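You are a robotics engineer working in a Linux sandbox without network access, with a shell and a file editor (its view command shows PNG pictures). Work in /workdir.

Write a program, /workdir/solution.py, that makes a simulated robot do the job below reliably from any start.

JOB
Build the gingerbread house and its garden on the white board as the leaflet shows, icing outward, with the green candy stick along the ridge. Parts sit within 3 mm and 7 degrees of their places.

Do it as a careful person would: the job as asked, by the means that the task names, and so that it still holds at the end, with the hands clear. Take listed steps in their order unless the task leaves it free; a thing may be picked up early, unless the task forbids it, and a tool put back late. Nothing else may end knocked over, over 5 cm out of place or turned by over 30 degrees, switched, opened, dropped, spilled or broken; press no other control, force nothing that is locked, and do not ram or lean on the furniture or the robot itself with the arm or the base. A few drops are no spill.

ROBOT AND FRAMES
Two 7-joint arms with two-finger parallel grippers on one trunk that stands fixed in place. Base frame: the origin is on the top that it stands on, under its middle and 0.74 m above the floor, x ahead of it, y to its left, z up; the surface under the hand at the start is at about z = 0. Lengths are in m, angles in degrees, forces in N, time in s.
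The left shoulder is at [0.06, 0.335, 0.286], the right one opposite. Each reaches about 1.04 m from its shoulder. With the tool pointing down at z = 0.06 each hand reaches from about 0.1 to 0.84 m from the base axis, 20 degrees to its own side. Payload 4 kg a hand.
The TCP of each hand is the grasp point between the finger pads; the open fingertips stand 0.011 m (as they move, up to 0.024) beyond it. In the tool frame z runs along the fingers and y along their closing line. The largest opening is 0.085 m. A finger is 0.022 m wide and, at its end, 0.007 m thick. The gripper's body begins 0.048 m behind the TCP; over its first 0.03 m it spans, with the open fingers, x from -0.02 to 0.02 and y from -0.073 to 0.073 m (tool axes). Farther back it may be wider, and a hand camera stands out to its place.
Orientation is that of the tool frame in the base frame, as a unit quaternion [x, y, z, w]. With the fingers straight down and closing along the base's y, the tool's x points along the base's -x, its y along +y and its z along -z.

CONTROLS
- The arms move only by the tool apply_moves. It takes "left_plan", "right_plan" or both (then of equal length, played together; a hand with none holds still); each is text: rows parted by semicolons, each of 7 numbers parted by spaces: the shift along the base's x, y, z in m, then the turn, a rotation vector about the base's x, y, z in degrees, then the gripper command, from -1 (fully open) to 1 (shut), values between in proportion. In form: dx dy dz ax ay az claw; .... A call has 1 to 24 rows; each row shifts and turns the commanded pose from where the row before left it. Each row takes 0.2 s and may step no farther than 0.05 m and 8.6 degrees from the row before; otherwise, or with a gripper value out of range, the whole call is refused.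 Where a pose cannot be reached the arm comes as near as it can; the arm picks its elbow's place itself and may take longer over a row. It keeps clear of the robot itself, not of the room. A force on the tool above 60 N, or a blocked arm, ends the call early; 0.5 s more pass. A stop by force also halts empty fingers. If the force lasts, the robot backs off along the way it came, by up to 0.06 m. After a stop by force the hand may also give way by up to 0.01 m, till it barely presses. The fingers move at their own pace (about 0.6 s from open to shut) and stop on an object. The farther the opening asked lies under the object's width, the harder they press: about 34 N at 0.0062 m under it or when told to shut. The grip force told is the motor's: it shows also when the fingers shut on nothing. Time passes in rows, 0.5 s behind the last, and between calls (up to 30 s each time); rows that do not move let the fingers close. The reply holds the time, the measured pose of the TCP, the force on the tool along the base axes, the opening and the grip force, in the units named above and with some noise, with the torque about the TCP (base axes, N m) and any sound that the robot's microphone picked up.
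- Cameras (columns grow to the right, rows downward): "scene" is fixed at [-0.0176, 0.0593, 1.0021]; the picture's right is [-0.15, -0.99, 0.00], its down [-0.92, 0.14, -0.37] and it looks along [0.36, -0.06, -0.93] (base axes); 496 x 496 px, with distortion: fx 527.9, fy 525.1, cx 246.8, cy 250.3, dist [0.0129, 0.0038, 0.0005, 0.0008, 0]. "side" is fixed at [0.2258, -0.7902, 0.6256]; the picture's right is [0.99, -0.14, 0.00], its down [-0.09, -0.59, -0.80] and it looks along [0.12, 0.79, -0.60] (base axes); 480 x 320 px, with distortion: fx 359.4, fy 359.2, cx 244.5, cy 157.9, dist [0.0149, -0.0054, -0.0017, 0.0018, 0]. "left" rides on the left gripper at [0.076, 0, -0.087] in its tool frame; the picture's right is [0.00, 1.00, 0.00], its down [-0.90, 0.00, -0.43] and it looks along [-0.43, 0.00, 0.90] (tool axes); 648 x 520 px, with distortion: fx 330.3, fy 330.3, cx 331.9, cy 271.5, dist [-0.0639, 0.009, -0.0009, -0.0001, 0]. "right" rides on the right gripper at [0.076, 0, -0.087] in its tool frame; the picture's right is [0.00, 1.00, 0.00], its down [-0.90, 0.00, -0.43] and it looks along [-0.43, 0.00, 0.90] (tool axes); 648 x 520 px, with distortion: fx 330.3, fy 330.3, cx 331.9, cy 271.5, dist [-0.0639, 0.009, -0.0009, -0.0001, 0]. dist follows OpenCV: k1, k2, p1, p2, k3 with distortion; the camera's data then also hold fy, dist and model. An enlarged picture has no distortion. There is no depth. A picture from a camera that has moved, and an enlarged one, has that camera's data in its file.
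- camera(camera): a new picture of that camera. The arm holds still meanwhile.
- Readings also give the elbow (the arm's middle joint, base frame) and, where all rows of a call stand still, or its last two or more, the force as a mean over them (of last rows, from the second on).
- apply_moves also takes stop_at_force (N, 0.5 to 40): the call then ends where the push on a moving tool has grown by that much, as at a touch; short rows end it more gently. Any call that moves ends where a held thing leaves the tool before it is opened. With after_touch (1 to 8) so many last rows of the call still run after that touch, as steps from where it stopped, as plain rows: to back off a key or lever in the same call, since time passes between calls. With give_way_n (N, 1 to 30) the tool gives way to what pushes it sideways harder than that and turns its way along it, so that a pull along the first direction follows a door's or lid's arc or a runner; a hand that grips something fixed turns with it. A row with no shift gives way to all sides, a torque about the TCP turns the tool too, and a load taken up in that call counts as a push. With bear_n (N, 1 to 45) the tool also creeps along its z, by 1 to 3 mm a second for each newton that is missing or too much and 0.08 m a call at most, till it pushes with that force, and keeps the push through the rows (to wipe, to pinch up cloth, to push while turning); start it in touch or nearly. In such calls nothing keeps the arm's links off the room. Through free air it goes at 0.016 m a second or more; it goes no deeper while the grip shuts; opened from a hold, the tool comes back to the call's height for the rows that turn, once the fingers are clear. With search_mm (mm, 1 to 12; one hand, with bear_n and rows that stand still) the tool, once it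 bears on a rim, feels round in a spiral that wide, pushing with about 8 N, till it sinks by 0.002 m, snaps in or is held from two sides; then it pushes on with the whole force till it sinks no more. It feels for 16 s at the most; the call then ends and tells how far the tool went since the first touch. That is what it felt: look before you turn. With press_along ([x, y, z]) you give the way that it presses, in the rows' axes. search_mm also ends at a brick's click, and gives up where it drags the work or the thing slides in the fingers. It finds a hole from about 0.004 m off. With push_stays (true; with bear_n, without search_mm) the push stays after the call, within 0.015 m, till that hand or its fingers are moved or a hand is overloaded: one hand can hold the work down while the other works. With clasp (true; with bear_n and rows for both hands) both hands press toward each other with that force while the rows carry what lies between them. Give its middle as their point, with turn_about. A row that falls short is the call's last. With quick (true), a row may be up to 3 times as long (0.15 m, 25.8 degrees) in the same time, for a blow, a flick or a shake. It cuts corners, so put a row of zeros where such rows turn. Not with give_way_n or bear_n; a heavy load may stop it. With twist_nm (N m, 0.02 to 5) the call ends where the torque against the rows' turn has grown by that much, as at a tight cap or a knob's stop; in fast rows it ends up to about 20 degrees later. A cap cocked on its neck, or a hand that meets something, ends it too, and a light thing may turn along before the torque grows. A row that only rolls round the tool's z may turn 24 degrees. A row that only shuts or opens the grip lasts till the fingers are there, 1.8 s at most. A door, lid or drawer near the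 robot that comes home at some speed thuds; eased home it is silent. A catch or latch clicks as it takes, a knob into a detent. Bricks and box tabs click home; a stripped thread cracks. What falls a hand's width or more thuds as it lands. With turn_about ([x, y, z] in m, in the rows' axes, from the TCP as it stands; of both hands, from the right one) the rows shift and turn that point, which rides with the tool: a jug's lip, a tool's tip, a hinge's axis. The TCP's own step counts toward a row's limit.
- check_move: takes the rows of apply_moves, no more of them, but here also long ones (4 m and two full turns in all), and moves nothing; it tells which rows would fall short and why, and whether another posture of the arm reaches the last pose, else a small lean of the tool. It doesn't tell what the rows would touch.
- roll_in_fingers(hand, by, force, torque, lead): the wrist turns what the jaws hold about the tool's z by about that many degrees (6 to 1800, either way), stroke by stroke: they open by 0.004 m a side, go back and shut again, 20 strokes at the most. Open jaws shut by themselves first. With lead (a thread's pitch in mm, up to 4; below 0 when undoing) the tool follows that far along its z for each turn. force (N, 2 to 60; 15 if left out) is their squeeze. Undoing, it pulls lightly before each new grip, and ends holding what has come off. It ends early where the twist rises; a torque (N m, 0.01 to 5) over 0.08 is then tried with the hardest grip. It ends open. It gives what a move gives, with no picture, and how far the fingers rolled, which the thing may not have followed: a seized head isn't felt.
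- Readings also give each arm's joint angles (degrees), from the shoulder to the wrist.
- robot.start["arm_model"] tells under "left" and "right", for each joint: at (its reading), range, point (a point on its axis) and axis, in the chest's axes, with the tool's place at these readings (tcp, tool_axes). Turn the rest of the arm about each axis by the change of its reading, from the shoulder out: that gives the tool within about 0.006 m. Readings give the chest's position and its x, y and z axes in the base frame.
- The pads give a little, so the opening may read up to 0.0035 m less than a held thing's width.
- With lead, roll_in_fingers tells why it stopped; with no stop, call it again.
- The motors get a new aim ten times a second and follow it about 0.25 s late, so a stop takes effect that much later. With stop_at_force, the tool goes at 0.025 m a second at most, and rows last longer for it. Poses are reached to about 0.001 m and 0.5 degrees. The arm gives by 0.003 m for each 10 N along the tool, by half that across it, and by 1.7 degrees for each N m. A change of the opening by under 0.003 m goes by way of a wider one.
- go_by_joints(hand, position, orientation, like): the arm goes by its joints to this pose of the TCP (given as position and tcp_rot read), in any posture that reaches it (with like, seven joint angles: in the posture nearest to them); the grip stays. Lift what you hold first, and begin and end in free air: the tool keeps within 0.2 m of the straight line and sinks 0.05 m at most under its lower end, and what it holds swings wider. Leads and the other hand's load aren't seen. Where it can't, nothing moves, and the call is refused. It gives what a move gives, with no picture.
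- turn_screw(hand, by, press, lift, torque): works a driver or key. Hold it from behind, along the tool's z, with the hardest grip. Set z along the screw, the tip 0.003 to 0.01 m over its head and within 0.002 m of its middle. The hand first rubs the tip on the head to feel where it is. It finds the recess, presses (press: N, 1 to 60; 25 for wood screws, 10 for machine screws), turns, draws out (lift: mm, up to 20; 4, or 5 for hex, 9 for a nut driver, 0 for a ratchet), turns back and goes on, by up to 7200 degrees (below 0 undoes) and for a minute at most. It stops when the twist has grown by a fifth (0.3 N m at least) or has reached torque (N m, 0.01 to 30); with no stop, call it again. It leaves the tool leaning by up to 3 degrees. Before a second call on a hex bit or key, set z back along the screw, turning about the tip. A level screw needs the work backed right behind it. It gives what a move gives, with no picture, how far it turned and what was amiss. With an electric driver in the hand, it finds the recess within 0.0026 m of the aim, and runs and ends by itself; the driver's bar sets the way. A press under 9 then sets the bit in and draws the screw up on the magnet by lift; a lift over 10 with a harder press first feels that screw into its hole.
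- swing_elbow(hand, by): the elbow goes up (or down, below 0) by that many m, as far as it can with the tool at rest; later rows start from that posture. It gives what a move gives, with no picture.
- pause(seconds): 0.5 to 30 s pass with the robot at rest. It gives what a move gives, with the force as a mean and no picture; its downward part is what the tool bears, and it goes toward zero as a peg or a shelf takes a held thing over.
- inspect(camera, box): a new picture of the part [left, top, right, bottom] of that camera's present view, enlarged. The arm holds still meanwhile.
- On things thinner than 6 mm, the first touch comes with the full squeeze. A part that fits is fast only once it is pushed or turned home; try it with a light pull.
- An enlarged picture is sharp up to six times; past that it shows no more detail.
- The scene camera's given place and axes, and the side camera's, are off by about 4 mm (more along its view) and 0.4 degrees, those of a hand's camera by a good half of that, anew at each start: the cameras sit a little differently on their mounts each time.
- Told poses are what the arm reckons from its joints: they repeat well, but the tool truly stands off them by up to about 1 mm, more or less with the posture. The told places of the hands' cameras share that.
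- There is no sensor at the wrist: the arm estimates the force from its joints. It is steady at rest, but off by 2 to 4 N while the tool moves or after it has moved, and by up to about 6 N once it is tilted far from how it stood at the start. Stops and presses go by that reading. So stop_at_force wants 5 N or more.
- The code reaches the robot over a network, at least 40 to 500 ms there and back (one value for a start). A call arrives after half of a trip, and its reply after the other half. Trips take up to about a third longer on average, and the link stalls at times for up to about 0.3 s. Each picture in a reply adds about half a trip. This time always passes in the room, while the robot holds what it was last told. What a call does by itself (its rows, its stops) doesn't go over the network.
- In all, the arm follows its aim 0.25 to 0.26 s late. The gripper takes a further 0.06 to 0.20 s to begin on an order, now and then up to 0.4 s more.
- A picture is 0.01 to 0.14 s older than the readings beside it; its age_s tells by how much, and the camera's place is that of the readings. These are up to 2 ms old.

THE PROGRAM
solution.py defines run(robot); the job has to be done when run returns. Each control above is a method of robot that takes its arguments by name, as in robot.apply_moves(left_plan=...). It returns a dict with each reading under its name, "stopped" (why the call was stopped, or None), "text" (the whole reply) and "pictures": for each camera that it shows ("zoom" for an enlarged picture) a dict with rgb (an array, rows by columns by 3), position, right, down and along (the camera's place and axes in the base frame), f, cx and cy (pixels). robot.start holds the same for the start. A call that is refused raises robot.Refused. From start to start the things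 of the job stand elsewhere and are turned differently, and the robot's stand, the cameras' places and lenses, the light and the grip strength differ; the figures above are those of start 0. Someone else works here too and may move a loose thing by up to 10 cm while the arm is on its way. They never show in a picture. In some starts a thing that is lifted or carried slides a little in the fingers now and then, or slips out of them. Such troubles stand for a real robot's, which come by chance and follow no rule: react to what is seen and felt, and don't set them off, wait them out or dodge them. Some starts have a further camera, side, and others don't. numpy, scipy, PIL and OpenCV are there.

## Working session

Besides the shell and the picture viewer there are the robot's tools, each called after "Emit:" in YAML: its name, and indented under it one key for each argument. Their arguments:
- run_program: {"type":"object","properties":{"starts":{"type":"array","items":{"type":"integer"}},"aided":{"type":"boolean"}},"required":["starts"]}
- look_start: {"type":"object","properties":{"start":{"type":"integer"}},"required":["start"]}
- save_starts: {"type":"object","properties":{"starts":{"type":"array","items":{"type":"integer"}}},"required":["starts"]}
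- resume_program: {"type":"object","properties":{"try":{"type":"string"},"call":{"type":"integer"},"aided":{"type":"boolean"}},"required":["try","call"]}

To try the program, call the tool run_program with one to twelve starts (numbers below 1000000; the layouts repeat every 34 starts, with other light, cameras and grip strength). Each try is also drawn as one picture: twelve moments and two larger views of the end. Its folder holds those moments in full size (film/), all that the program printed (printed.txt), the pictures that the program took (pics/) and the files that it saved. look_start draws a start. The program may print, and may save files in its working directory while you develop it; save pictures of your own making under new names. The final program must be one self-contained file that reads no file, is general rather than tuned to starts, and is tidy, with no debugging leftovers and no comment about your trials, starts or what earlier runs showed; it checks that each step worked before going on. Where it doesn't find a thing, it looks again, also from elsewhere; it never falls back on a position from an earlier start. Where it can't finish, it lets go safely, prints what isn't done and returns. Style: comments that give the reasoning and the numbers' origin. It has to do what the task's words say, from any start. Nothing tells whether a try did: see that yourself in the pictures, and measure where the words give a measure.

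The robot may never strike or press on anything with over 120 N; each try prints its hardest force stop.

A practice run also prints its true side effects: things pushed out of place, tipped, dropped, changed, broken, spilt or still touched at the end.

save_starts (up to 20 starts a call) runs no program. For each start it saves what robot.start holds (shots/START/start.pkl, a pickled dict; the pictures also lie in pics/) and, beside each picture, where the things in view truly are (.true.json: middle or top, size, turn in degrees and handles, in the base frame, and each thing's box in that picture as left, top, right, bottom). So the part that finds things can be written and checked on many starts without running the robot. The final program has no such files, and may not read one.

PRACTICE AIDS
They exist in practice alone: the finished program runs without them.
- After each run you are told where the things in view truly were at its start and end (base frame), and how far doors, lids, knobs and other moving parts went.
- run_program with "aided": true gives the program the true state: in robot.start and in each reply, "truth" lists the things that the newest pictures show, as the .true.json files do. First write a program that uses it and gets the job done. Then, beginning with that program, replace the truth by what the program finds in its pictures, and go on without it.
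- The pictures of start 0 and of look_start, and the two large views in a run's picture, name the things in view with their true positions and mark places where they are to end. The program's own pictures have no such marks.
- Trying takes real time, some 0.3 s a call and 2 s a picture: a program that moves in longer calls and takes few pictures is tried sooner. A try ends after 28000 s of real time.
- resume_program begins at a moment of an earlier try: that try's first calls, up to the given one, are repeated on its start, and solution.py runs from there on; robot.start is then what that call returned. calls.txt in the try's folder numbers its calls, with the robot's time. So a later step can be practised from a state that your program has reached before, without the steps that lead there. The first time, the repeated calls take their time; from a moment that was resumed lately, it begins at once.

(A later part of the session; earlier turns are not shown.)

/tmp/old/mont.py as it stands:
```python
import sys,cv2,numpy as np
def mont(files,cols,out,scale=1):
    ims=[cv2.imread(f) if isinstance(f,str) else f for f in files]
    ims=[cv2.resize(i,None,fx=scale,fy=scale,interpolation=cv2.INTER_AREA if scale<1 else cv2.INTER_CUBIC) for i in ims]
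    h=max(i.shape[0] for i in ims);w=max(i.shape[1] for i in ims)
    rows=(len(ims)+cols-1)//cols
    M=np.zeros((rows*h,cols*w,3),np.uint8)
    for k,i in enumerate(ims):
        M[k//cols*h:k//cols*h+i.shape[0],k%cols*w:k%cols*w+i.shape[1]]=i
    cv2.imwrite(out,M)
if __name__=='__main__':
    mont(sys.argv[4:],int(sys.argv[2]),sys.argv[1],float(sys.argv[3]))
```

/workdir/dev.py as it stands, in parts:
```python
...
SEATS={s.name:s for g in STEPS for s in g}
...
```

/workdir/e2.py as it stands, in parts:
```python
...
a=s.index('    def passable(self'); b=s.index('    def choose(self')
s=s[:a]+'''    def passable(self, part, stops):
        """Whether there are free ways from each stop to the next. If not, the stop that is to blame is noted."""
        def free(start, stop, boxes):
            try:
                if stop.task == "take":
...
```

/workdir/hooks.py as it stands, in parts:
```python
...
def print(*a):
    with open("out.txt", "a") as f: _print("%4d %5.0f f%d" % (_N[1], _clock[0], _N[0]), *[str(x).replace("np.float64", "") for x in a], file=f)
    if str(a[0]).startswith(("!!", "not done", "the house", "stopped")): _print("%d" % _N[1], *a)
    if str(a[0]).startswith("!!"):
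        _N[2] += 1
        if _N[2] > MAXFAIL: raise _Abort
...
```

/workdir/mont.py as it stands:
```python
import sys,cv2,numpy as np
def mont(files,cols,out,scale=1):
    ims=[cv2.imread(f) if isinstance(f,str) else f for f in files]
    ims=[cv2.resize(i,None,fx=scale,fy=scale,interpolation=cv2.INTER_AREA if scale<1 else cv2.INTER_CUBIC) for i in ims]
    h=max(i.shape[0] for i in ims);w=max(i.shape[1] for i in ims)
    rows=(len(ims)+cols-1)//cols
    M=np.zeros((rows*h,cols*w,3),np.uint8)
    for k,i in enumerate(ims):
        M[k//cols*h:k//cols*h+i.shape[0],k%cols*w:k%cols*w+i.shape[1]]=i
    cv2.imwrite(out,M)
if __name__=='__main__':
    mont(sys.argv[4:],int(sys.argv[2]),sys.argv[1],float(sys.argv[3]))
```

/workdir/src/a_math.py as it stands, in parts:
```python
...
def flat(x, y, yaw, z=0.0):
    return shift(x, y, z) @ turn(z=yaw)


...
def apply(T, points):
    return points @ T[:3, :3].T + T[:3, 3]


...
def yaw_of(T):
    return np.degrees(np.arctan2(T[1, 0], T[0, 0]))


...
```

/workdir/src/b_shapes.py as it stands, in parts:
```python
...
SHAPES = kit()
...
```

Emit:
run_program:
  starts: [477,480,483,486,489,492,495,498,501,504,507,509]

```text
start 477: the program ran to its end; ended at 846 s after 460 calls; force stops 0; side effects: none; picture: runs/044_start477/film.png
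truly, at the start (base frame, m): slotted house board middle [0.216, -0.02, 0.01], turned 105.0 degrees; gingerbread side wall middle [0.228, 0.229, 0.047], turned -91.0 degrees; gingerbread door gable middle [0.32, 0.228, 0.064], turned -91.0 degrees; gingerbread roof middle [0.412, 0.227, 0.056], turned -91.0 degrees; gingerbread fence middle [0.245, -0.324, 0.034], turned -93.0 degrees; candy cane middle [0.273, -0.4, 0.044], turned -3.0 degrees; gingerbread side wall middle [0.274, 0.229, 0.047], turned -91.0 degrees; gingerbread window gable middle [0.366, 0.228, 0.064], turned -91.0 degrees; gingerbread roof middle [0.458, 0.227, 0.056], turned -91.0 degrees; gingerbread fence middle [0.291, -0.326, 0.034], turned -93.0 degrees; candy cane middle [0.332, -0.404, 0.044], turned -3.0 degrees; gingerbread door piece middle [0.199, -0.321, 0.04], turned -93.0 degrees; tabbed tree half middle [0.337, -0.329, 0.048], turned -93.0 degrees; pointed tree half middle [0.383, -0.332, 0.051], turned -93.0 degrees; lollipop middle [0.427, -0.103, 0.008], turned -52.0 degrees; candy stick middle [0.38, -0.407, 0.069], turned -3.0 degrees
truly, at the end (base frame, m): slotted house board middle [0.216, -0.02, 0.01], turned 105.0 degrees; gingerbread side wall middle [0.188, -0.011, 0.045], turned -166.0 degrees; gingerbread door gable middle [0.241, -0.039, 0.073], turned 104.0 degrees; gingerbread roof middle [0.206, -0.084, 0.096], turned 14.0 degrees; gingerbread fence middle [0.315, -0.075, 0.032], turned 105.0 degrees; candy cane middle [0.289, -0.07, 0.046], turned -75.0 degrees; gingerbread side wall middle [0.207, -0.089, 0.045], turned 14.0 degrees; gingerbread window gable middle [0.154, -0.061, 0.073], turned -76.0 degrees; gingerbread roof middle [0.19, -0.016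, 0.096], turned -166.0 degrees; gingerbread fence middle [0.288, 0.029, 0.032], turned -75.0 degrees; candy cane middle [0.268, 0.012, 0.046], turned 103.0 degrees; gingerbread door piece middle [0.25, -0.037, 0.038], turned 105.0 degrees; tabbed tree half middle [0.161, 0.054, 0.046], turned 105.0 degrees; pointed tree half middle [0.161, 0.054, 0.06], turned -166.0 degrees; lollipop middle [0.25, 0.088, 0.046], turned -55.0 degrees; candy stick middle [0.198, -0.05, 0.132], turned 105.0 degrees
the house and its garden are built

start 480: the program ran to its end; ended at 858 s after 474 calls; force stops 0; side effects: none; picture: runs/044_start480/film.png
truly, at the start (base frame, m): slotted house board middle [0.37, -0.134, 0.01], turned -100.0 degrees; gingerbread side wall middle [0.146, 0.135, 0.047], turned -83.0 degrees; gingerbread door gable middle [0.237, 0.146, 0.064], turned -83.0 degrees; gingerbread roof middle [0.328, 0.158, 0.056], turned -83.0 degrees; gingerbread fence middle [0.2, -0.369, 0.034], turned -85.0 degrees; candy cane middle [0.238, -0.441, 0.044], turned 6.0 degrees; gingerbread side wall middle [0.191, 0.141, 0.047], turned -83.0 degrees; gingerbread window gable middle [0.283, 0.152, 0.064], turned -83.0 degrees; gingerbread roof middle [0.374, 0.163, 0.056], turned -83.0 degrees; gingerbread fence middle [0.245, -0.364, 0.034], turned -85.0 degrees; candy cane middle [0.298, -0.435, 0.044], turned 5.0 degrees; gingerbread door piece middle [0.154, -0.373, 0.04], turned -85.0 degrees; tabbed tree half middle [0.291, -0.36, 0.048], turned -85.0 degrees; pointed tree half middle [0.337, -0.356, 0.051], turned -85.0 degrees; lollipop middle [0.157, -0.208, 0.008], turned -130.0 degrees; candy stick middle [0.345, -0.43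, 0.069], turned 5.0 degrees
truly, at the end (base frame, m): slotted house board middle [0.37, -0.134, 0.01], turned -100.0 degrees; gingerbread side wall middle [0.392, -0.154, 0.045], turned -10.0 degrees; gingerbread door gable middle [0.354, -0.106, 0.073], turned -100.0 degrees; gingerbread roof middle [0.404, -0.08, 0.096], turned 170.0 degrees; gingerbread fence middle [0.304, -0.042, 0.032], turned -100.0 degrees; candy cane middle [0.325, -0.057, 0.046], turned 81.0 degrees; gingerbread side wall middle [0.406, -0.075, 0.045], turned 170.0 degrees; gingerbread window gable middle [0.443, -0.123, 0.073], turned 80.0 degrees; gingerbread roof middle [0.393, -0.149, 0.096], turned -10.0 degrees; gingerbread fence middle [0.284, -0.148, 0.032], turned 80.0 degrees; candy cane middle [0.309, -0.141, 0.046], turned -102.0 degrees; gingerbread door piece middle [0.345, -0.104, 0.038], turned -100.0 degrees; tabbed tree half middle [0.389, -0.224, 0.046], turned -100.0 degrees; pointed tree half middle [0.389, -0.225, 0.06], turned -10.0 degrees; lollipop middle [0.294, -0.217, 0.046], turned 66.0 degrees; candy stick middle [0.399, -0.115, 0.132], turned -100.0 degrees
the house and its garden are built

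start 483: the program ran to its end; ended at 956 s after 544 calls; force stops 0; side effects: none; picture: runs/044_start483/film.png
truly, at the start (base frame, m): slotted house board middle [0.438, -0.01, 0.01], turned 0.0 degrees; gingerbread side wall middle [0.176, -0.124, 0.047], turned -5.0 degrees; gingerbread door gable middle [0.184, -0.032, 0.064], turned -5.0 degrees; gingerbread roof middle [0.192, 0.06, 0.056], turned -5.0 degrees; gingerbread fence middle [0.741, -0.153, 0.034], turned 26.0 degrees; candy cane middle [0.795, -0.093, 0.044], turned 116.0 degrees; gingerbread side wall middle [0.18, -0.078, 0.047], turned -5.0 degrees; gingerbread window gable middle [0.188, 0.014, 0.064], turned -5.0 degrees; gingerbread roof middle [0.196, 0.105, 0.056], turned -5.0 degrees; gingerbread fence middle [0.721, -0.112, 0.034], turned 26.0 degrees; candy cane middle [0.769, -0.038, 0.044], turned 116.0 degrees; gingerbread door piece middle [0.761, -0.195, 0.04], turned 26.0 degrees; tabbed tree half middle [0.701, -0.07, 0.048], turned 26.0 degrees; pointed tree half middle [0.682, -0.029, 0.051], turned 26.0 degrees; lollipop middle [0.488, -0.201, 0.008], turned -64.0 degrees; candy stick middle [0.749, 0.005, 0.069], turned 116.0 degrees
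truly, at the end (base frame, m): slotted house board middle [0.438, -0.01, 0.01], turned 0.0 degrees; gingerbread side wall middle [0.453, 0.015, 0.045], turned 90.0 degrees; gingerbread door gable middle [0.413, -0.03, 0.073], turned 0.0 degrees; gingerbread roof middle [0.448, 0.016, 0.096], turned 90.0 degrees; gingerbread fence middle [0.467, -0.092, 0.032], turned -180.0 degrees; candy cane middle [0.456, -0.068, 0.046], turned -1.0 degrees; gingerbread side wall middle [0.373, 0.015, 0.045], turned -90.0 degrees; gingerbread window gable middle [0.413, 0.06, 0.073], turned -180.0 degrees; gingerbread roof middle [0.378, 0.014, 0.096], turned -90.0 degrees; gingerbread fence middle [0.359, -0.092, 0.032], turned 0.0 degrees; candy cane middle [0.37, -0.068, 0.046], turned -180.0 degrees; gingerbread door piece middle [0.413, -0.039, 0.038], turned 0.0 degrees; tabbed tree half middle [0.523, 0.026, 0.046], turned 0.0 degrees; pointed tree half middle [0.522, 0.026, 0.06], turned 90.0 degrees; lollipop middle [0.531, -0.07, 0.046], turned 172.0 degrees; candy stick middle [0.413, 0.015, 0.132], turned 0.0 degrees
tabbed tree half: it has slid in the fingers
tabbed tree half: it has slid in the fingers
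right roof: it has slid in the fingers
lollipop: it slipped out of the fingers
the house and its garden are built

start 486: the program ran to its end; ended at 704 s after 411 calls; force stops 0; side effects: none; picture: runs/044_start486/film.png
truly, at the start (base frame, m): slotted house board middle [0.334, 0.137, 0.01], turned 168.0 degrees; gingerbread side wall middle [0.256, 0.362, 0.047], turned -78.0 degrees; gingerbread door gable middle [0.346, 0.381, 0.064], turned -78.0 degrees; gingerbread roof middle [0.436, 0.399, 0.056], turned -78.0 degrees; gingerbread fence middle [0.152, -0.11, 0.034], turned -104.0 degrees; candy cane middle [0.164, -0.19, 0.044], turned -14.0 degrees; gingerbread side wall middle [0.301, 0.372, 0.047], turned -78.0 degrees; gingerbread window gable middle [0.391, 0.39, 0.064], turned -78.0 degrees; gingerbread roof middle [0.481, 0.408, 0.056], turned -78.0 degrees; gingerbread fence middle [0.196, -0.121, 0.034], turned -104.0 degrees; candy cane middle [0.223, -0.205, 0.044], turned -14.0 degrees; gingerbread door piece middle [0.107, -0.099, 0.04], turned -104.0 degrees; tabbed tree half middle [0.241, -0.132, 0.048], turned -104.0 degrees; pointed tree half middle [0.286, -0.143, 0.051], turned -104.0 degrees; lollipop middle [0.441, -0.142, 0.008], turned 27.0 degrees; candy stick middle [0.269, -0.216, 0.069], turned -14.0 degrees
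truly, at the end (base frame, m): slotted house board middle [0.334, 0.137, 0.01], turned 168.0 degrees; gingerbread side wall middle [0.315, 0.115, 0.045], turned -102.0 degrees; gingerbread door gable middle [0.363, 0.151, 0.073], turned 168.0 degrees; gingerbread roof middle [0.32, 0.114, 0.096], turned -102.0 degrees; gingerbread fence middle [0.428, 0.201, 0.032], turned 168.0 degrees; candy cane middle [0.413, 0.18, 0.046], turned -11.0 degrees; gingerbread side wall middle [0.393, 0.098, 0.045], turned 78.0 degrees; gingerbread window gable middle [0.345, 0.063, 0.073], turned -12.0 degrees; gingerbread roof middle [0.388, 0.1, 0.096], turned 78.0 degrees; gingerbread fence middle [0.323, 0.222, 0.032], turned -12.0 degrees; candy cane middle [0.329, 0.197, 0.046], turned 169.0 degrees; gingerbread door piece middle [0.365, 0.16, 0.038], turned 168.0 degrees; tabbed tree half middle [0.244, 0.12, 0.046], turned 169.0 degrees; pointed tree half middle [0.244, 0.12, 0.06], turned -101.0 degrees; lollipop middle [0.252, 0.216, 0.046], turned -30.0 degrees; candy stick middle [0.354, 0.107, 0.132], turned -11.0 degrees
the house and its garden are built

start 489: the program ran to its end; ended at 866 s after 484 calls; force stops 0; side effects: none; picture: runs/044_start489/film.png
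truly, at the start (base frame, m): slotted house board middle [0.388, -0.218, 0.01], turned -178.0 degrees; gingerbread side wall middle [0.13, 0.021, 0.047], turned -80.0 degrees; gingerbread door gable middle [0.221, 0.037, 0.064], turned -80.0 degrees; gingerbread roof middle [0.311, 0.053, 0.056], turned -80.0 degrees; gingerbread fence middle [0.166, -0.456, 0.034], turned -92.0 degrees; candy cane middle [0.195, -0.532, 0.044], turned -2.0 degrees; gingerbread side wall middle [0.175, 0.029, 0.047], turned -80.0 degrees; gingerbread window gable middle [0.266, 0.045, 0.064], turned -80.0 degrees; gingerbread roof middle [0.357, 0.061, 0.056], turned -80.0 degrees; gingerbread fence middle [0.212, -0.457, 0.034], turned -92.0 degrees; candy cane middle [0.255, -0.534, 0.044], turned -2.0 degrees; gingerbread door piece middle [0.12, -0.455, 0.04], turned -92.0 degrees; tabbed tree half middle [0.258, -0.459, 0.048], turned -92.0 degrees; pointed tree half middle [0.304, -0.46, 0.051], turned -92.0 degrees; lollipop middle [0.194, -0.273, 0.008], turned 11.0 degrees; candy stick middle [0.303, -0.535, 0.069], turned -2.0 degrees
truly, at the end (base frame, m): slotted house board middle [0.388, -0.218, 0.01], turned -178.0 degrees; gingerbread side wall middle [0.454, -0.241, 0.045], turned 92.0 degrees; gingerbread door gable middle [0.412, -0.197, 0.073], turned -178.0 degrees; gingerbread roof middle [0.379, -0.243, 0.096], turned -87.0 degrees; gingerbread fence middle [0.464, -0.134, 0.032], turned 2.0 degrees; candy cane middle [0.454, -0.157, 0.046], turned 4.0 degrees; gingerbread side wall middle [0.374, -0.244, 0.045], turned -88.0 degrees; gingerbread window gable middle [0.416, -0.287, 0.073], turned 2.0 degrees; gingerbread roof middle [0.449, -0.242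, 0.096], turned 93.0 degrees; gingerbread fence middle [0.356, -0.137, 0.032], turned 2.0 degrees; candy cane middle [0.368, -0.161, 0.046], turned -178.0 degrees; gingerbread door piece middle [0.411, -0.188, 0.038], turned -178.0 degrees; tabbed tree half middle [0.304, -0.256, 0.046], turned 2.0 degrees; pointed tree half middle [0.304, -0.255, 0.06], turned 93.0 degrees; lollipop middle [0.291, -0.162, 0.046], turned 15.0 degrees; candy stick middle [0.414, -0.242, 0.132], turned 3.0 degrees
door: it has slid in the fingers
door: it has slid in the fingers
tabbed tree half: it didn't go in
tabbed tree half: it didn't go in
the house and its garden are built

start 492: the program ran to its end; ended at 835 s after 450 calls; force stops 0; side effects: none; picture: runs/044_start492/film.png
truly, at the start (base frame, m): slotted house board middle [0.263, -0.116, 0.01], turned 180.0 degrees; gingerbread side wall middle [0.422, -0.367, 0.047], turned 84.0 degrees; gingerbread door gable middle [0.33, -0.357, 0.064], turned 84.0 degrees; gingerbread roof middle [0.239, -0.347, 0.056], turned 84.0 degrees; gingerbread fence middle [0.226, 0.136, 0.034], turned 90.0 degrees; candy cane middle [0.195, 0.21, 0.044], turned -180.0 degrees; gingerbread side wall middle [0.376, -0.362, 0.047], turned 84.0 degrees; gingerbread window gable middle [0.284, -0.352, 0.064], turned 84.0 degrees; gingerbread roof middle [0.193, -0.342, 0.056], turned 84.0 degrees; gingerbread fence middle [0.18, 0.135, 0.034], turned 90.0 degrees; candy cane middle [0.135, 0.21, 0.044], turned -180.0 degrees; gingerbread door piece middle [0.272, 0.136, 0.04], turned 90.0 degrees; tabbed tree half middle [0.134, 0.135, 0.048], turned 90.0 degrees; pointed tree half middle [0.088, 0.135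, 0.051], turned 90.0 degrees; lollipop middle [0.109, 0.04, 0.009], turned 105.0 degrees; candy stick middle [0.087, 0.21, 0.069], turned -180.0 degrees
truly, at the end (base frame, m): slotted house board middle [0.263, -0.116, 0.01], turned 180.0 degrees; gingerbread side wall middle [0.328, -0.142, 0.045], turned 90.0 degrees; gingerbread door gable middle [0.288, -0.097, 0.073], turned 180.0 degrees; gingerbread roof middle [0.253, -0.142, 0.096], turned -90.0 degrees; gingerbread fence middle [0.341, -0.034, 0.032], turned -1.0 degrees; candy cane middle [0.245, -0.058, 0.046], turned 178.0 degrees; gingerbread side wall middle [0.248, -0.141, 0.045], turned -90.0 degrees; gingerbread window gable middle [0.288, -0.186, 0.073], turned 0.0 degrees; gingerbread roof middle [0.323, -0.142, 0.096], turned 90.0 degrees; gingerbread fence middle [0.234, -0.034, 0.032], turned 0.0 degrees; candy cane middle [0.331, -0.059, 0.046], turned -1.0 degrees; gingerbread door piece middle [0.288, -0.087, 0.038], turned 180.0 degrees; tabbed tree half middle [0.178, -0.151, 0.046], turned 180.0 degrees; pointed tree half middle [0.178, -0.152, 0.06], turned -90.0 degrees; lollipop middle [0.169, -0.058, 0.046], turned 0.0 degrees; candy stick middle [0.288, -0.142, 0.132], turned -180.0 degrees
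left roof: no free way for the left arm
the house and its garden are built

start 495: the program ran to its end; ended at 851 s after 432 calls; force stops 0; side effects: none; picture: runs/044_start495/film.png
truly, at the start (base frame, m): slotted house board middle [0.371, -0.112, 0.01], turned -77.0 degrees; gingerbread side wall middle [0.244, 0.224, 0.047], turned -111.0 degrees; gingerbread door gable middle [0.33, 0.19, 0.064], turned -111.0 degrees; gingerbread roof middle [0.416, 0.156, 0.056], turned -111.0 degrees; gingerbread fence middle [0.241, -0.335, 0.034], turned -90.0 degrees; candy cane middle [0.273, -0.41, 0.044], turned 0.0 degrees; gingerbread side wall middle [0.287, 0.207, 0.047], turned -111.0 degrees; gingerbread window gable middle [0.373, 0.173, 0.064], turned -111.0 degrees; gingerbread roof middle [0.458, 0.139, 0.056], turned -111.0 degrees; gingerbread fence middle [0.287, -0.335, 0.034], turned -90.0 degrees; candy cane middle [0.333, -0.41, 0.044], turned 0.0 degrees; gingerbread door piece middle [0.195, -0.335, 0.04], turned -90.0 degrees; tabbed tree half middle [0.333, -0.335, 0.048], turned -90.0 degrees; pointed tree half middle [0.379, -0.335, 0.051], turned -90.0 degrees; lollipop middle [0.366, -0.492, 0.008], turned -97.0 degrees; candy stick middle [0.38, -0.41, 0.069], turned 0.0 degrees
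truly, at the end (base frame, m): slotted house board middle [0.371, -0.112, 0.01], turned -77.0 degrees; gingerbread side wall middle [0.381, -0.043, 0.045], turned -167.0 degrees; gingerbread door gable middle [0.346, -0.092, 0.073], turned -77.0 degrees; gingerbread roof middle [0.381, -0.048, 0.096], turned -167.0 degrees; gingerbread fence middle [0.273, -0.053, 0.032], turned -77.0 degrees; candy cane middle [0.299, -0.059, 0.046], turned 104.0 degrees; gingerbread side wall middle [0.399, -0.121, 0.045], turned 13.0 degrees; gingerbread window gable middle [0.433, -0.072, 0.073], turned 103.0 degrees; gingerbread roof middle [0.398, -0.116, 0.096], turned 13.0 degrees; gingerbread fence middle [0.297, -0.159, 0.032], turned 103.0 degrees; candy cane middle [0.318, -0.142, 0.046], turned -77.0 degrees; gingerbread door piece middle [0.337, -0.094, 0.038], turned -77.0 degrees; tabbed tree half middle [0.424, -0.187, 0.046], turned -77.0 degrees; pointed tree half middle [0.425, -0.187, 0.06], turned 13.0 degrees; lollipop middle [0.333, -0.216, 0.046], turned -148.0 degrees; candy stick middle [0.389, -0.082, 0.132], turned -77.0 degrees
the house and its garden are built

start 498: the program ran to its end; ended at 876 s after 446 calls; force stops 0; side effects: none; picture: runs/044_start498/film.png
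truly, at the start (base frame, m): slotted house board middle [0.305, -0.074, 0.01], turned -172.0 degrees; gingerbread side wall middle [-0.003, 0.147, 0.047], turned -87.0 degrees; gingerbread door gable middle [0.089, 0.152, 0.064], turned -87.0 degrees; gingerbread roof middle [0.181, 0.157, 0.056], turned -87.0 degrees; gingerbread fence middle [0.219, -0.288, 0.034], turned -90.0 degrees; candy cane middle [0.251, -0.362, 0.044], turned 1.0 degrees; gingerbread side wall middle [0.043, 0.149, 0.047], turned -87.0 degrees; gingerbread window gable middle [0.135, 0.154, 0.064], turned -87.0 degrees; gingerbread roof middle [0.227, 0.159, 0.056], turned -87.0 degrees; gingerbread fence middle [0.265, -0.287, 0.034], turned -90.0 degrees; candy cane middle [0.311, -0.362, 0.044], turned 0.0 degrees; gingerbread door piece middle [0.173, -0.288, 0.04], turned -90.0 degrees; tabbed tree half middle [0.311, -0.287, 0.048], turned -90.0 degrees; pointed tree half middle [0.357, -0.287, 0.051], turned -90.0 degrees; lollipop middle [0.023, -0.154, 0.008], turned 130.0 degrees; candy stick middle [0.359, -0.362, 0.069], turned 0.0 degrees
truly, at the end (base frame, m): slotted house board middle [0.305, -0.075, 0.01], turned -172.0 degrees; gingerbread side wall middle [0.293, -0.102, 0.045], turned -82.0 degrees; gingerbread door gable middle [0.326, -0.051, 0.073], turned -172.0 degrees; gingerbread roof middle [0.298, -0.102, 0.096], turned -82.0 degrees; gingerbread fence middle [0.264, 0.002, 0.032], turned 8.0 degrees; candy cane middle [0.364, -0.007, 0.046], turned 9.0 degrees; gingerbread side wall middle [0.372, -0.09, 0.045], turned 98.0 degrees; gingerbread window gable middle [0.339, -0.14, 0.073], turned 8.0 degrees; gingerbread roof middle [0.367, -0.092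, 0.096], turned 98.0 degrees; gingerbread fence middle [0.371, 0.017, 0.032], turned -172.0 degrees; candy cane middle [0.279, -0.019, 0.046], turned -176.0 degrees; gingerbread door piece middle [0.325, -0.042, 0.038], turned -172.0 degrees; tabbed tree half middle [0.225, -0.121, 0.046], turned -172.0 degrees; pointed tree half middle [0.225, -0.122, 0.06], turned -82.0 degrees; lollipop middle [0.202, -0.029, 0.046], turned 21.0 degrees; candy stick middle [0.332, -0.096, 0.132], turned 8.0 degrees
left wall: it has slid in the fingers
the house and its garden are built

start 501: the program ran to its end; ended at 858 s after 471 calls; force stops 0; side effects: none; picture: runs/044_start501/film.png
truly, at the start (base frame, m): slotted house board middle [0.211, -0.037, 0.01], turned 1.0 degrees; gingerbread side wall middle [0.183, 0.23, 0.047], turned -98.0 degrees; gingerbread door gable middle [0.274, 0.217, 0.064], turned -98.0 degrees; gingerbread roof middle [0.365, 0.204, 0.056], turned -98.0 degrees; gingerbread fence middle [0.209, -0.327, 0.034], turned -72.0 degrees; candy cane middle [0.262, -0.388, 0.044], turned 18.0 degrees; gingerbread side wall middle [0.229, 0.224, 0.047], turned -98.0 degrees; gingerbread window gable middle [0.32, 0.211, 0.064], turned -98.0 degrees; gingerbread roof middle [0.411, 0.198, 0.056], turned -98.0 degrees; gingerbread fence middle [0.252, -0.312, 0.034], turned -72.0 degrees; candy cane middle [0.319, -0.369, 0.044], turned 18.0 degrees; gingerbread door piece middle [0.165, -0.341, 0.04], turned -72.0 degrees; tabbed tree half middle [0.296, -0.298, 0.048], turned -72.0 degrees; pointed tree half middle [0.34, -0.283, 0.051], turned -72.0 degrees; lollipop middle [0.411, -0.108, 0.008], turned 82.0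 degrees; candy stick middle [0.364, -0.354, 0.069], turned 18.0 degrees
truly, at the end (base frame, m): slotted house board middle [0.211, -0.037, 0.01], turned 1.0 degrees; gingerbread side wall middle [0.144, -0.013, 0.045], turned -89.0 degrees; gingerbread door gable middle [0.185, -0.057, 0.073], turned 1.0 degrees; gingerbread roof middle [0.15, -0.013, 0.096], turned -89.0 degrees; gingerbread fence middle [0.134, -0.121, 0.032], turned 1.0 degrees; candy cane middle [0.144, -0.098, 0.046], turned -176.0 degrees; gingerbread side wall middle [0.224, -0.012, 0.045], turned 91.0 degrees; gingerbread window gable middle [0.183, 0.032, 0.073], turned -179.0 degrees; gingerbread roof middle [0.219, -0.012, 0.096], turned 91.0 degrees; gingerbread fence middle [0.242, -0.119, 0.032], turned -179.0 degrees; candy cane middle [0.23, -0.095, 0.046], turned 0.0 degrees; gingerbread door piece middle [0.187, -0.067, 0.038], turned 1.0 degrees; tabbed tree half middle [0.295, 0.0, 0.046], turned -179.0 degrees; pointed tree half middle [0.296, -0.001, 0.06], turned -89.0 degrees; lollipop middle [0.307, -0.095, 0.046], turned -174.0 degrees; candy stick middle [0.184, -0.014, 0.132], turned -179.0 degrees
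the house and its garden are built

start 504: the program ran to its end; ended at 1091 s after 562 calls; force stops 0; side effects: none; picture: runs/044_start504/film.png
truly, at the start (base frame, m): slotted house board middle [0.293, -0.102, 0.01], turned -93.0 degrees; gingerbread side wall middle [0.143, 0.171, 0.047], turned -84.0 degrees; gingerbread door gable middle [0.235, 0.18, 0.064], turned -84.0 degrees; gingerbread roof middle [0.326, 0.189, 0.056], turned -84.0 degrees; gingerbread fence middle [0.231, -0.386, 0.034], turned -84.0 degrees; candy cane middle [0.27, -0.457, 0.044], turned 6.0 degrees; gingerbread side wall middle [0.189, 0.175, 0.047], turned -84.0 degrees; gingerbread window gable middle [0.28, 0.185, 0.064], turned -84.0 degrees; gingerbread roof middle [0.372, 0.194, 0.056], turned -84.0 degrees; gingerbread fence middle [0.277, -0.381, 0.034], turned -84.0 degrees; candy cane middle [0.33, -0.451, 0.044], turned 6.0 degrees; gingerbread door piece middle [0.185, -0.391, 0.04], turned -84.0 degrees; tabbed tree half middle [0.323, -0.376, 0.048], turned -84.0 degrees; pointed tree half middle [0.368, -0.371, 0.051], turned -84.0 degrees; lollipop middle [0.474, -0.451, 0.008], turned -37.0 degrees; candy stick middle [0.377, -0.446, 0.069], turned 6.0 degrees
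truly, at the end (base frame, m): slotted house board middle [0.293, -0.102, 0.01], turned -93.0 degrees; gingerbread side wall middle [0.322, -0.039, 0.045], turned 177.0 degrees; gingerbread door gable middle [0.275, -0.077, 0.073], turned -93.0 degrees; gingerbread roof middle [0.319, -0.114, 0.096], turned -3.0 degrees; gingerbread fence middle [0.209, -0.127, 0.032], turned 87.0 degrees; candy cane middle [0.239, -0.031, 0.046], turned 87.0 degrees; gingerbread side wall middle [0.317, -0.119, 0.045], turned -3.0 degrees; gingerbread window gable middle [0.365, -0.082, 0.073], turned 87.0 degrees; gingerbread roof middle [0.321, -0.044, 0.096], turned 177.0 degrees; gingerbread fence middle [0.215, -0.018, 0.032], turned 87.0 degrees; candy cane middle [0.234, -0.117, 0.046], turned -94.0 degrees; gingerbread door piece middle [0.265, -0.076, 0.038], turned -93.0 degrees; tabbed tree half middle [0.323, -0.19, 0.046], turned -93.0 degrees; pointed tree half middle [0.322, -0.19, 0.06], turned -3.0 degrees; lollipop middle [0.227, -0.192, 0.045], turned -109.0 degrees; candy stick middle [0.32, -0.079, 0.132], turned 87.0 degrees
door: go_by_joints was refused: it found no way there; nothing moved
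door: go_by_joints was refused: it found no way there; nothing moved
left roof: it has slid in the fingers
the house and its garden are built

start 507: the program ran to its end; ended at 764 s after 444 calls; force stops 0; side effects: none; picture: runs/044_start507/film.png
truly, at the start (base frame, m): slotted house board middle [0.219, 0.063, 0.01], turned -11.0 degrees; gingerbread side wall middle [0.198, 0.284, 0.047], turned -85.0 degrees; gingerbread door gable middle [0.29, 0.292, 0.064], turned -85.0 degrees; gingerbread roof middle [0.381, 0.301, 0.056], turned -85.0 degrees; gingerbread fence middle [0.265, -0.235, 0.034], turned -89.0 degrees; candy cane middle [0.298, -0.31, 0.044], turned 1.0 degrees; gingerbread side wall middle [0.244, 0.288, 0.047], turned -85.0 degrees; gingerbread window gable middle [0.336, 0.297, 0.064], turned -85.0 degrees; gingerbread roof middle [0.427, 0.305, 0.056], turned -85.0 degrees; gingerbread fence middle [0.311, -0.234, 0.034], turned -89.0 degrees; candy cane middle [0.358, -0.309, 0.044], turned 1.0 degrees; gingerbread door piece middle [0.219, -0.236, 0.04], turned -89.0 degrees; tabbed tree half middle [0.357, -0.234, 0.048], turned -89.0 degrees; pointed tree half middle [0.403, -0.233, 0.051], turned -89.0 degrees; lollipop middle [0.45, -0.128, 0.008], turned -132.0 degrees; candy stick middle [0.405, -0.308, 0.069], turned 1.0 degrees
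truly, at the end (base frame, m): slotted house board middle [0.219, 0.063, 0.01], turned -11.0 degrees; gingerbread side wall middle [0.16, 0.1, 0.045], turned -101.0 degrees; gingerbread door gable middle [0.19, 0.049, 0.073], turned -11.0 degrees; gingerbread roof middle [0.164, 0.099, 0.096], turned -101.0 degrees; gingerbread fence middle [0.126, -0.002, 0.032], turned -11.0 degrees; candy cane middle [0.142, 0.019, 0.046], turned 170.0 degrees; gingerbread side wall middle [0.238, 0.085, 0.045], turned 79.0 degrees; gingerbread window gable middle [0.208, 0.137, 0.073], turned 169.0 degrees; gingerbread roof middle [0.233, 0.086, 0.096], turned 79.0 degrees; gingerbread fence middle [0.232, -0.023, 0.032], turned 169.0 degrees; candy cane middle [0.226, 0.003, 0.046], turned -11.0 degrees; gingerbread door piece middle [0.19, 0.039, 0.038], turned -11.0 degrees; tabbed tree half middle [0.309, 0.082, 0.046], turned 169.0 degrees; pointed tree half middle [0.309, 0.082, 0.06], turned -101.0 degrees; lollipop middle [0.301, -0.011, 0.046], turned -123.0 degrees; candy stick middle [0.199, 0.093, 0.132], turned -11.0 degrees
right roof: it has slid in the fingers
the house and its garden are built

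start 509: the program ran to its end; ended at 733 s after 420 calls; force stops 0; side effects: none; picture: runs/044_start509/film.png
truly, at the start (base frame, m): slotted house board middle [0.29, -0.002, 0.01], turned 177.0 degrees; gingerbread side wall middle [0.196, 0.239, 0.047], turned -95.0 degrees; gingerbread door gable middle [0.288, 0.231, 0.064], turned -95.0 degrees; gingerbread roof middle [0.38, 0.223, 0.056], turned -95.0 degrees; gingerbread fence middle [0.266, -0.181, 0.034], turned -92.0 degrees; candy cane middle [0.295, -0.257, 0.044], turned -2.0 degrees; gingerbread side wall middle [0.242, 0.235, 0.047], turned -95.0 degrees; gingerbread window gable middle [0.334, 0.227, 0.064], turned -95.0 degrees; gingerbread roof middle [0.426, 0.22, 0.056], turned -95.0 degrees; gingerbread fence middle [0.312, -0.183, 0.034], turned -92.0 degrees; candy cane middle [0.355, -0.259, 0.044], turned -2.0 degrees; gingerbread door piece middle [0.22, -0.18, 0.04], turned -92.0 degrees; tabbed tree half middle [0.357, -0.184, 0.048], turned -92.0 degrees; pointed tree half middle [0.403, -0.185, 0.051], turned -92.0 degrees; lollipop middle [0.03, -0.119, 0.008], turned -79.0 degrees; candy stick middle [0.402, -0.26, 0.069], turned -2.0 degrees
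truly, at the end (base frame, m): slotted house board middle [0.29, -0.002, 0.01], turned 177.0 degrees; gingerbread side wall middle [0.274, -0.027, 0.045], turned -92.0 degrees; gingerbread door gable middle [0.316, 0.016, 0.073], turned 178.0 degrees; gingerbread roof middle [0.349, -0.03, 0.096], turned 88.0 degrees; gingerbread fence middle [0.264, 0.081, 0.032], turned -3.0 degrees; candy cane middle [0.36, 0.053, 0.046], turned -2.0 degrees; gingerbread side wall middle [0.354, -0.031, 0.045], turned 88.0 degrees; gingerbread window gable middle [0.312, -0.074, 0.073], turned -2.0 degrees; gingerbread roof middle [0.279, -0.028, 0.096], turned -92.0 degrees; gingerbread fence middle [0.372, 0.076, 0.032], turned -3.0 degrees; candy cane middle [0.274, 0.056, 0.046], turned 177.0 degrees; gingerbread door piece middle [0.316, 0.026, 0.038], turned 177.0 degrees; tabbed tree half middle [0.203, -0.034, 0.046], turned 177.0 degrees; pointed tree half middle [0.204, -0.034, 0.06], turned -93.0 degrees; lollipop middle [0.197, 0.062, 0.046], turned -42.0 degrees; candy stick middle [0.314, -0.029, 0.132], turned -2.0 degrees
right roof: it has slid in the fingers
the house and its garden are built
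```

```bash
cd /workdir; ls runs/044_start477 | head -20; ls runs/044_start477/film | tr '\n' ' '; cat > chk44.py <<'P'
from dev import *
# end truth of run 044: board, then (kind, x, y, z, yaw)
E={477:((216,-20,105),"wall 188 -11 45 -166;door gable 241 -39 73 104;roof 206 -84 96 14;fence 315 -75 32 105;cane 289 -70 46 -75;wall 207 -89 45 14;window gable 154 -61 73 -76;roof 190 -16 96 -166;fence 288 29 32 -75;cane 268 12 46 103;door 250 -37 38 105;tabbed tree 161 54 46 105;pointed tree 161 54 60 -166;lollipop 250 88 46 0;stick 198 -50 132 105"),
480:((370,-134,-100),"wall 392 -154 45 -10;door gable 354 -106 73 -100;roof 404 -80 96 170;fence 304 -42 32 -100;cane 325 -57 46 81;wall 406 -75 45 170;window gable 443 -123 73 80;roof 393 -149 96 -10;fence 284 -148 32 80;cane 309 -141 46 -102;door 345 -104 38 -100;tabbed tree 389 -224 46 -100;pointed tree 389 -225 60 -10;lollipop 294 -217 46 0;stick 399 -115 132 -100"),
483:((438,-10,0),"wall 453 15 45 90;door gable 413 -30 73 0;roof 448 16 96 90;fence 467 -92 32 -180;cane 456 -68 46 -1;wall 373 15 45 -90;window gable 413 60 73 -180;roof 378 14 96 -90;fence 359 -92 32 0;cane 370 -68 46 -180;door 413 -39 38 0;tabbed tree 523 26 46 0;pointed tree 522 26 60 90;lollipop 531 -70 46 0;stick 413 15 132 0"),
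486:((334,137,168),"wall 315 115 45 -102;door gable 363 151 73 168;roof 320 114 96 -102;fence 428 201 32 168;cane 413 180 46 -11;wall 393 98 45 78;window gable 345 63 73 -12;roof 388 100 96 78;fence 323 222 32 -12;cane 329 197 46 169;door 365 160 38 168;tabbed tree 244 120 46 169;pointed tree 244 120 60 -101;lollipop 252 216 46 0;stick 354 107 132 -11"),
489:((388,-218,-178),"wall 454 -241 45 92;door gable 412 -197 73 -178;roof 379 -243 96 -87;fence 464 -134 32 2;cane 454 -157 46 4;wall 374 -244 45 -88;window gable 416 -287 73 2;roof 449 -242 96 93;fence 356 -137 32 2;cane 368 -161 46 -178;door 411 -188 38 -178;tabbed tree 304 -256 46 2;pointed tree 304 -255 60 93;lollipop 291 -162 46 0;stick 414 -242 132 3"),
492:((263,-116,180),"wall 328 -142 45 90;door gable 288 -97 73 180;roof 253 -142 96 -90;fence 341 -34 32 -1;cane 245 -58 46 178;wall 248 -141 45 -90;window gable 288 -186 73 0;roof 323 -142 96 90;fence 234 -34 32 0;cane 331 -59 46 -1;door 288 -87 38 180;tabbed tree 178 -151 46 180;pointed tree 178 -152 60 -90;lollipop 169 -58 46 0;stick 288 -142 132 -180"),
495:((371,-112,-77),"wall 381 -43 45 -167;door gable 346 -92 73 -77;roof 381 -48 96 -167;fence 273 -53 32 -77;cane 299 -59 46 104;wall 399 -121 45 13;window gable 433 -72 73 103;roof 398 -116 96 13;fence 297 -159 32 103;cane 318 -142 46 -77;door 337 -94 38 -77;tabbed tree 424 -187 46 -77;pointed tree 425 -187 60 13;lollipop 333 -216 46 0;stick 389 -82 132 -77"),
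498:((305,-75,-172),"wall 293 -102 45 -82;door gable 326 -51 73 -172;roof 298 -102 96 -82;fence 264 2 32 8;cane 364 -7 46 9;wall 372 -90 45 98;window gable 339 -140 73 8;roof 367 -92 96 98;fence 371 17 32 -172;cane 279 -19 46 -176;door 325 -42 38 -172;tabbed tree 225 -121 46 -172;pointed tree 225 -122 60 -82;lollipop 202 -29 46 0;stick 332 -96 132 8"),
501:((211,-37,1),"wall 144 -13 45 -89;door gable 185 -57 73 1;roof 150 -13 96 -89;fence 134 -121 32 1;cane 144 -98 46 -176;wall 224 -12 45 91;window gable 183 32 73 -179;roof 219 -12 96 91;fence 242 -119 32 -179;cane 230 -95 46 0;door 187 -67 38 1;tabbed tree 295 0 46 -179;pointed tree 296 -1 60 -89;lollipop 307 -95 46 0;stick 184 -14 132 -179"),
504:((293,-102,-93),"wall 322 -39 45 177;door gable 275 -77 73 -93;roof 319 -114 96 -3;fence 209 -127 32 87;cane 239 -31 46 87;wall 317 -119 45 -3;window gable 365 -82 73 87;roof 321 -44 96 177;fence 215 -18 32 87;cane 234 -117 46 -94;door 265 -76 38 -93;tabbed tree 323 -190 46 -93;pointed tree 322 -190 60 -3;lollipop 227 -192 45 0;stick 320 -79 132 87"),
507:((219,63,-11),"wall 160 100 45 -101;door gable 190 49 73 -11;roof 164 99 96 -101;fence 126 -2 32 -11;cane 142 19 46 170;wall 238 85 45 79;window gable 208 137 73 169;roof 233 86 96 79;fence 232 -23 32 169;cane 226 3 46 -11;door 190 39 38 -11;tabbed tree 309 82 46 169;pointed tree 309 82 60 -101;lollipop 301 -11 46 0;stick 199 93 132 -11"),
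509:((290,-2,177),"wall 274 -27 45 -92;door gable 316 16 73 178;roof 349 -30 96 88;fence 264 81 32 -3;cane 360 53 46 -2;wall 354 -31 45 88;window gable 312 -74 73 -2;roof 279 -28 96 -92;fence 372 76 32 -3;cane 274 56 46 177;door 316 26 38 177;tabbed tree 203 -34 46 177;pointed tree 204 -34 60 -93;lollipop 197 62 46 0;stick 314 -29 132 -2")}
for s,(b,txt) in E.items():
    B=flat(*b,20); out=[]
    for it in txt.split(';'):
        w=it.split(); kind=' '.join(w[:-4]); x,y,z,yaw=map(float,w[-4:])
        best=min((np.linalg.norm(apply(B@T,SHAPES[kind].middle)-(x,y,z)), 0 if kind=='lollipop' else abs((yaw-(b[2] if kind=='stick' else yaw_of(B@T))+(90 if kind=='stick' else 180))%(180 if kind=='stick' else 360)-(90 if kind=='stick' else 180)),seat.name) for seat in SEATS.values() if seat.kind==kind for T in seat.poses[:1] ) if kind not in('fence','tabbed tree','pointed tree') else min((round(np.linalg.norm(apply(B@T,SHAPES[kind].middle)-(x,y,z)),3),abs((yaw-yaw_of(B@T)+180)%360-180),seat.name) for seat in SEATS.values() if seat.kind==kind for T in seat.poses)
        out.append(best)
    d=max(out); a=max(out,key=lambda o:o[1])
    print(s,len({o[2] for o in out}),'seats; worst mm',round(d[0],1),d[2],'; worst deg',round(a[1],1),a[2], [(o[2],round(o[0],1)) for o in out if o[0]>2])
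P
python chk44.py
```

```text
calls.txt
film
film.png
pics
printed.txt
solution.py
00_0s.png 01_40s.png 02_71s.png 03_104s.png 04_146s.png 05_208s.png 06_261s.png 07_366s.png 08_502s.png 09_659s.png 10_734s.png 11_846s.png 477 15 seats; worst mm 1.8 left wall ; worst deg 2.0 right cane []
480 15 seats; worst mm 2.1 left cane ; worst deg 2.0 right cane [('left cane', np.float64(2.1))]
483 15 seats; worst mm 2.4 lollipop ; worst deg 1.0 right cane [('right cane', np.float64(2.1)), ('left cane', np.float64(2.1)), ('lollipop', np.float64(2.4))]
486 15 seats; worst mm 2.5 left cane ; worst deg 1.0 left cane [('left cane', np.float64(2.5)), ('lollipop', np.float64(2.1))]
489 15 seats; worst mm 2.3 left cane ; worst deg 2.0 left cane [('left cane', np.float64(2.3)), ('right cane', np.float64(2.1))]
492 15 seats; worst mm 2.6 lollipop ; worst deg 2.0 right cane [('right cane', np.float64(2.1)), ('left cane', np.float64(2.3)), ('lollipop', np.float64(2.6))]
495 15 seats; worst mm 2.6 lollipop ; worst deg 1.0 left cane [('lollipop', np.float64(2.6))]
498 15 seats; worst mm 2.3 right cane ; worst deg 4.0 right cane [('left cane', np.float64(2.3)), ('right cane', np.float64(2.3))]
501 15 seats; worst mm 2.8 left cane ; worst deg 3.0 left cane [('left cane', np.float64(2.8)), ('right cane', np.float64(2.1)), ('candy stick', np.float64(2.3))]
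504 15 seats; worst mm 2.2 left cane ; worst deg 1.0 right cane [('left cane', np.float64(2.2)), ('right cane', np.float64(2.2)), ('lollipop', np.float64(2.1))]
507 15 seats; worst mm 3.3 lollipop ; worst deg 1.0 left cane [('right cane', np.float64(2.5)), ('lollipop', np.float64(3.3))]
509 15 seats; worst mm 3.2 right cane ; worst deg 1.0 right wall [('right cane', np.float64(3.2)), ('lollipop', np.float64(2.0))]
```

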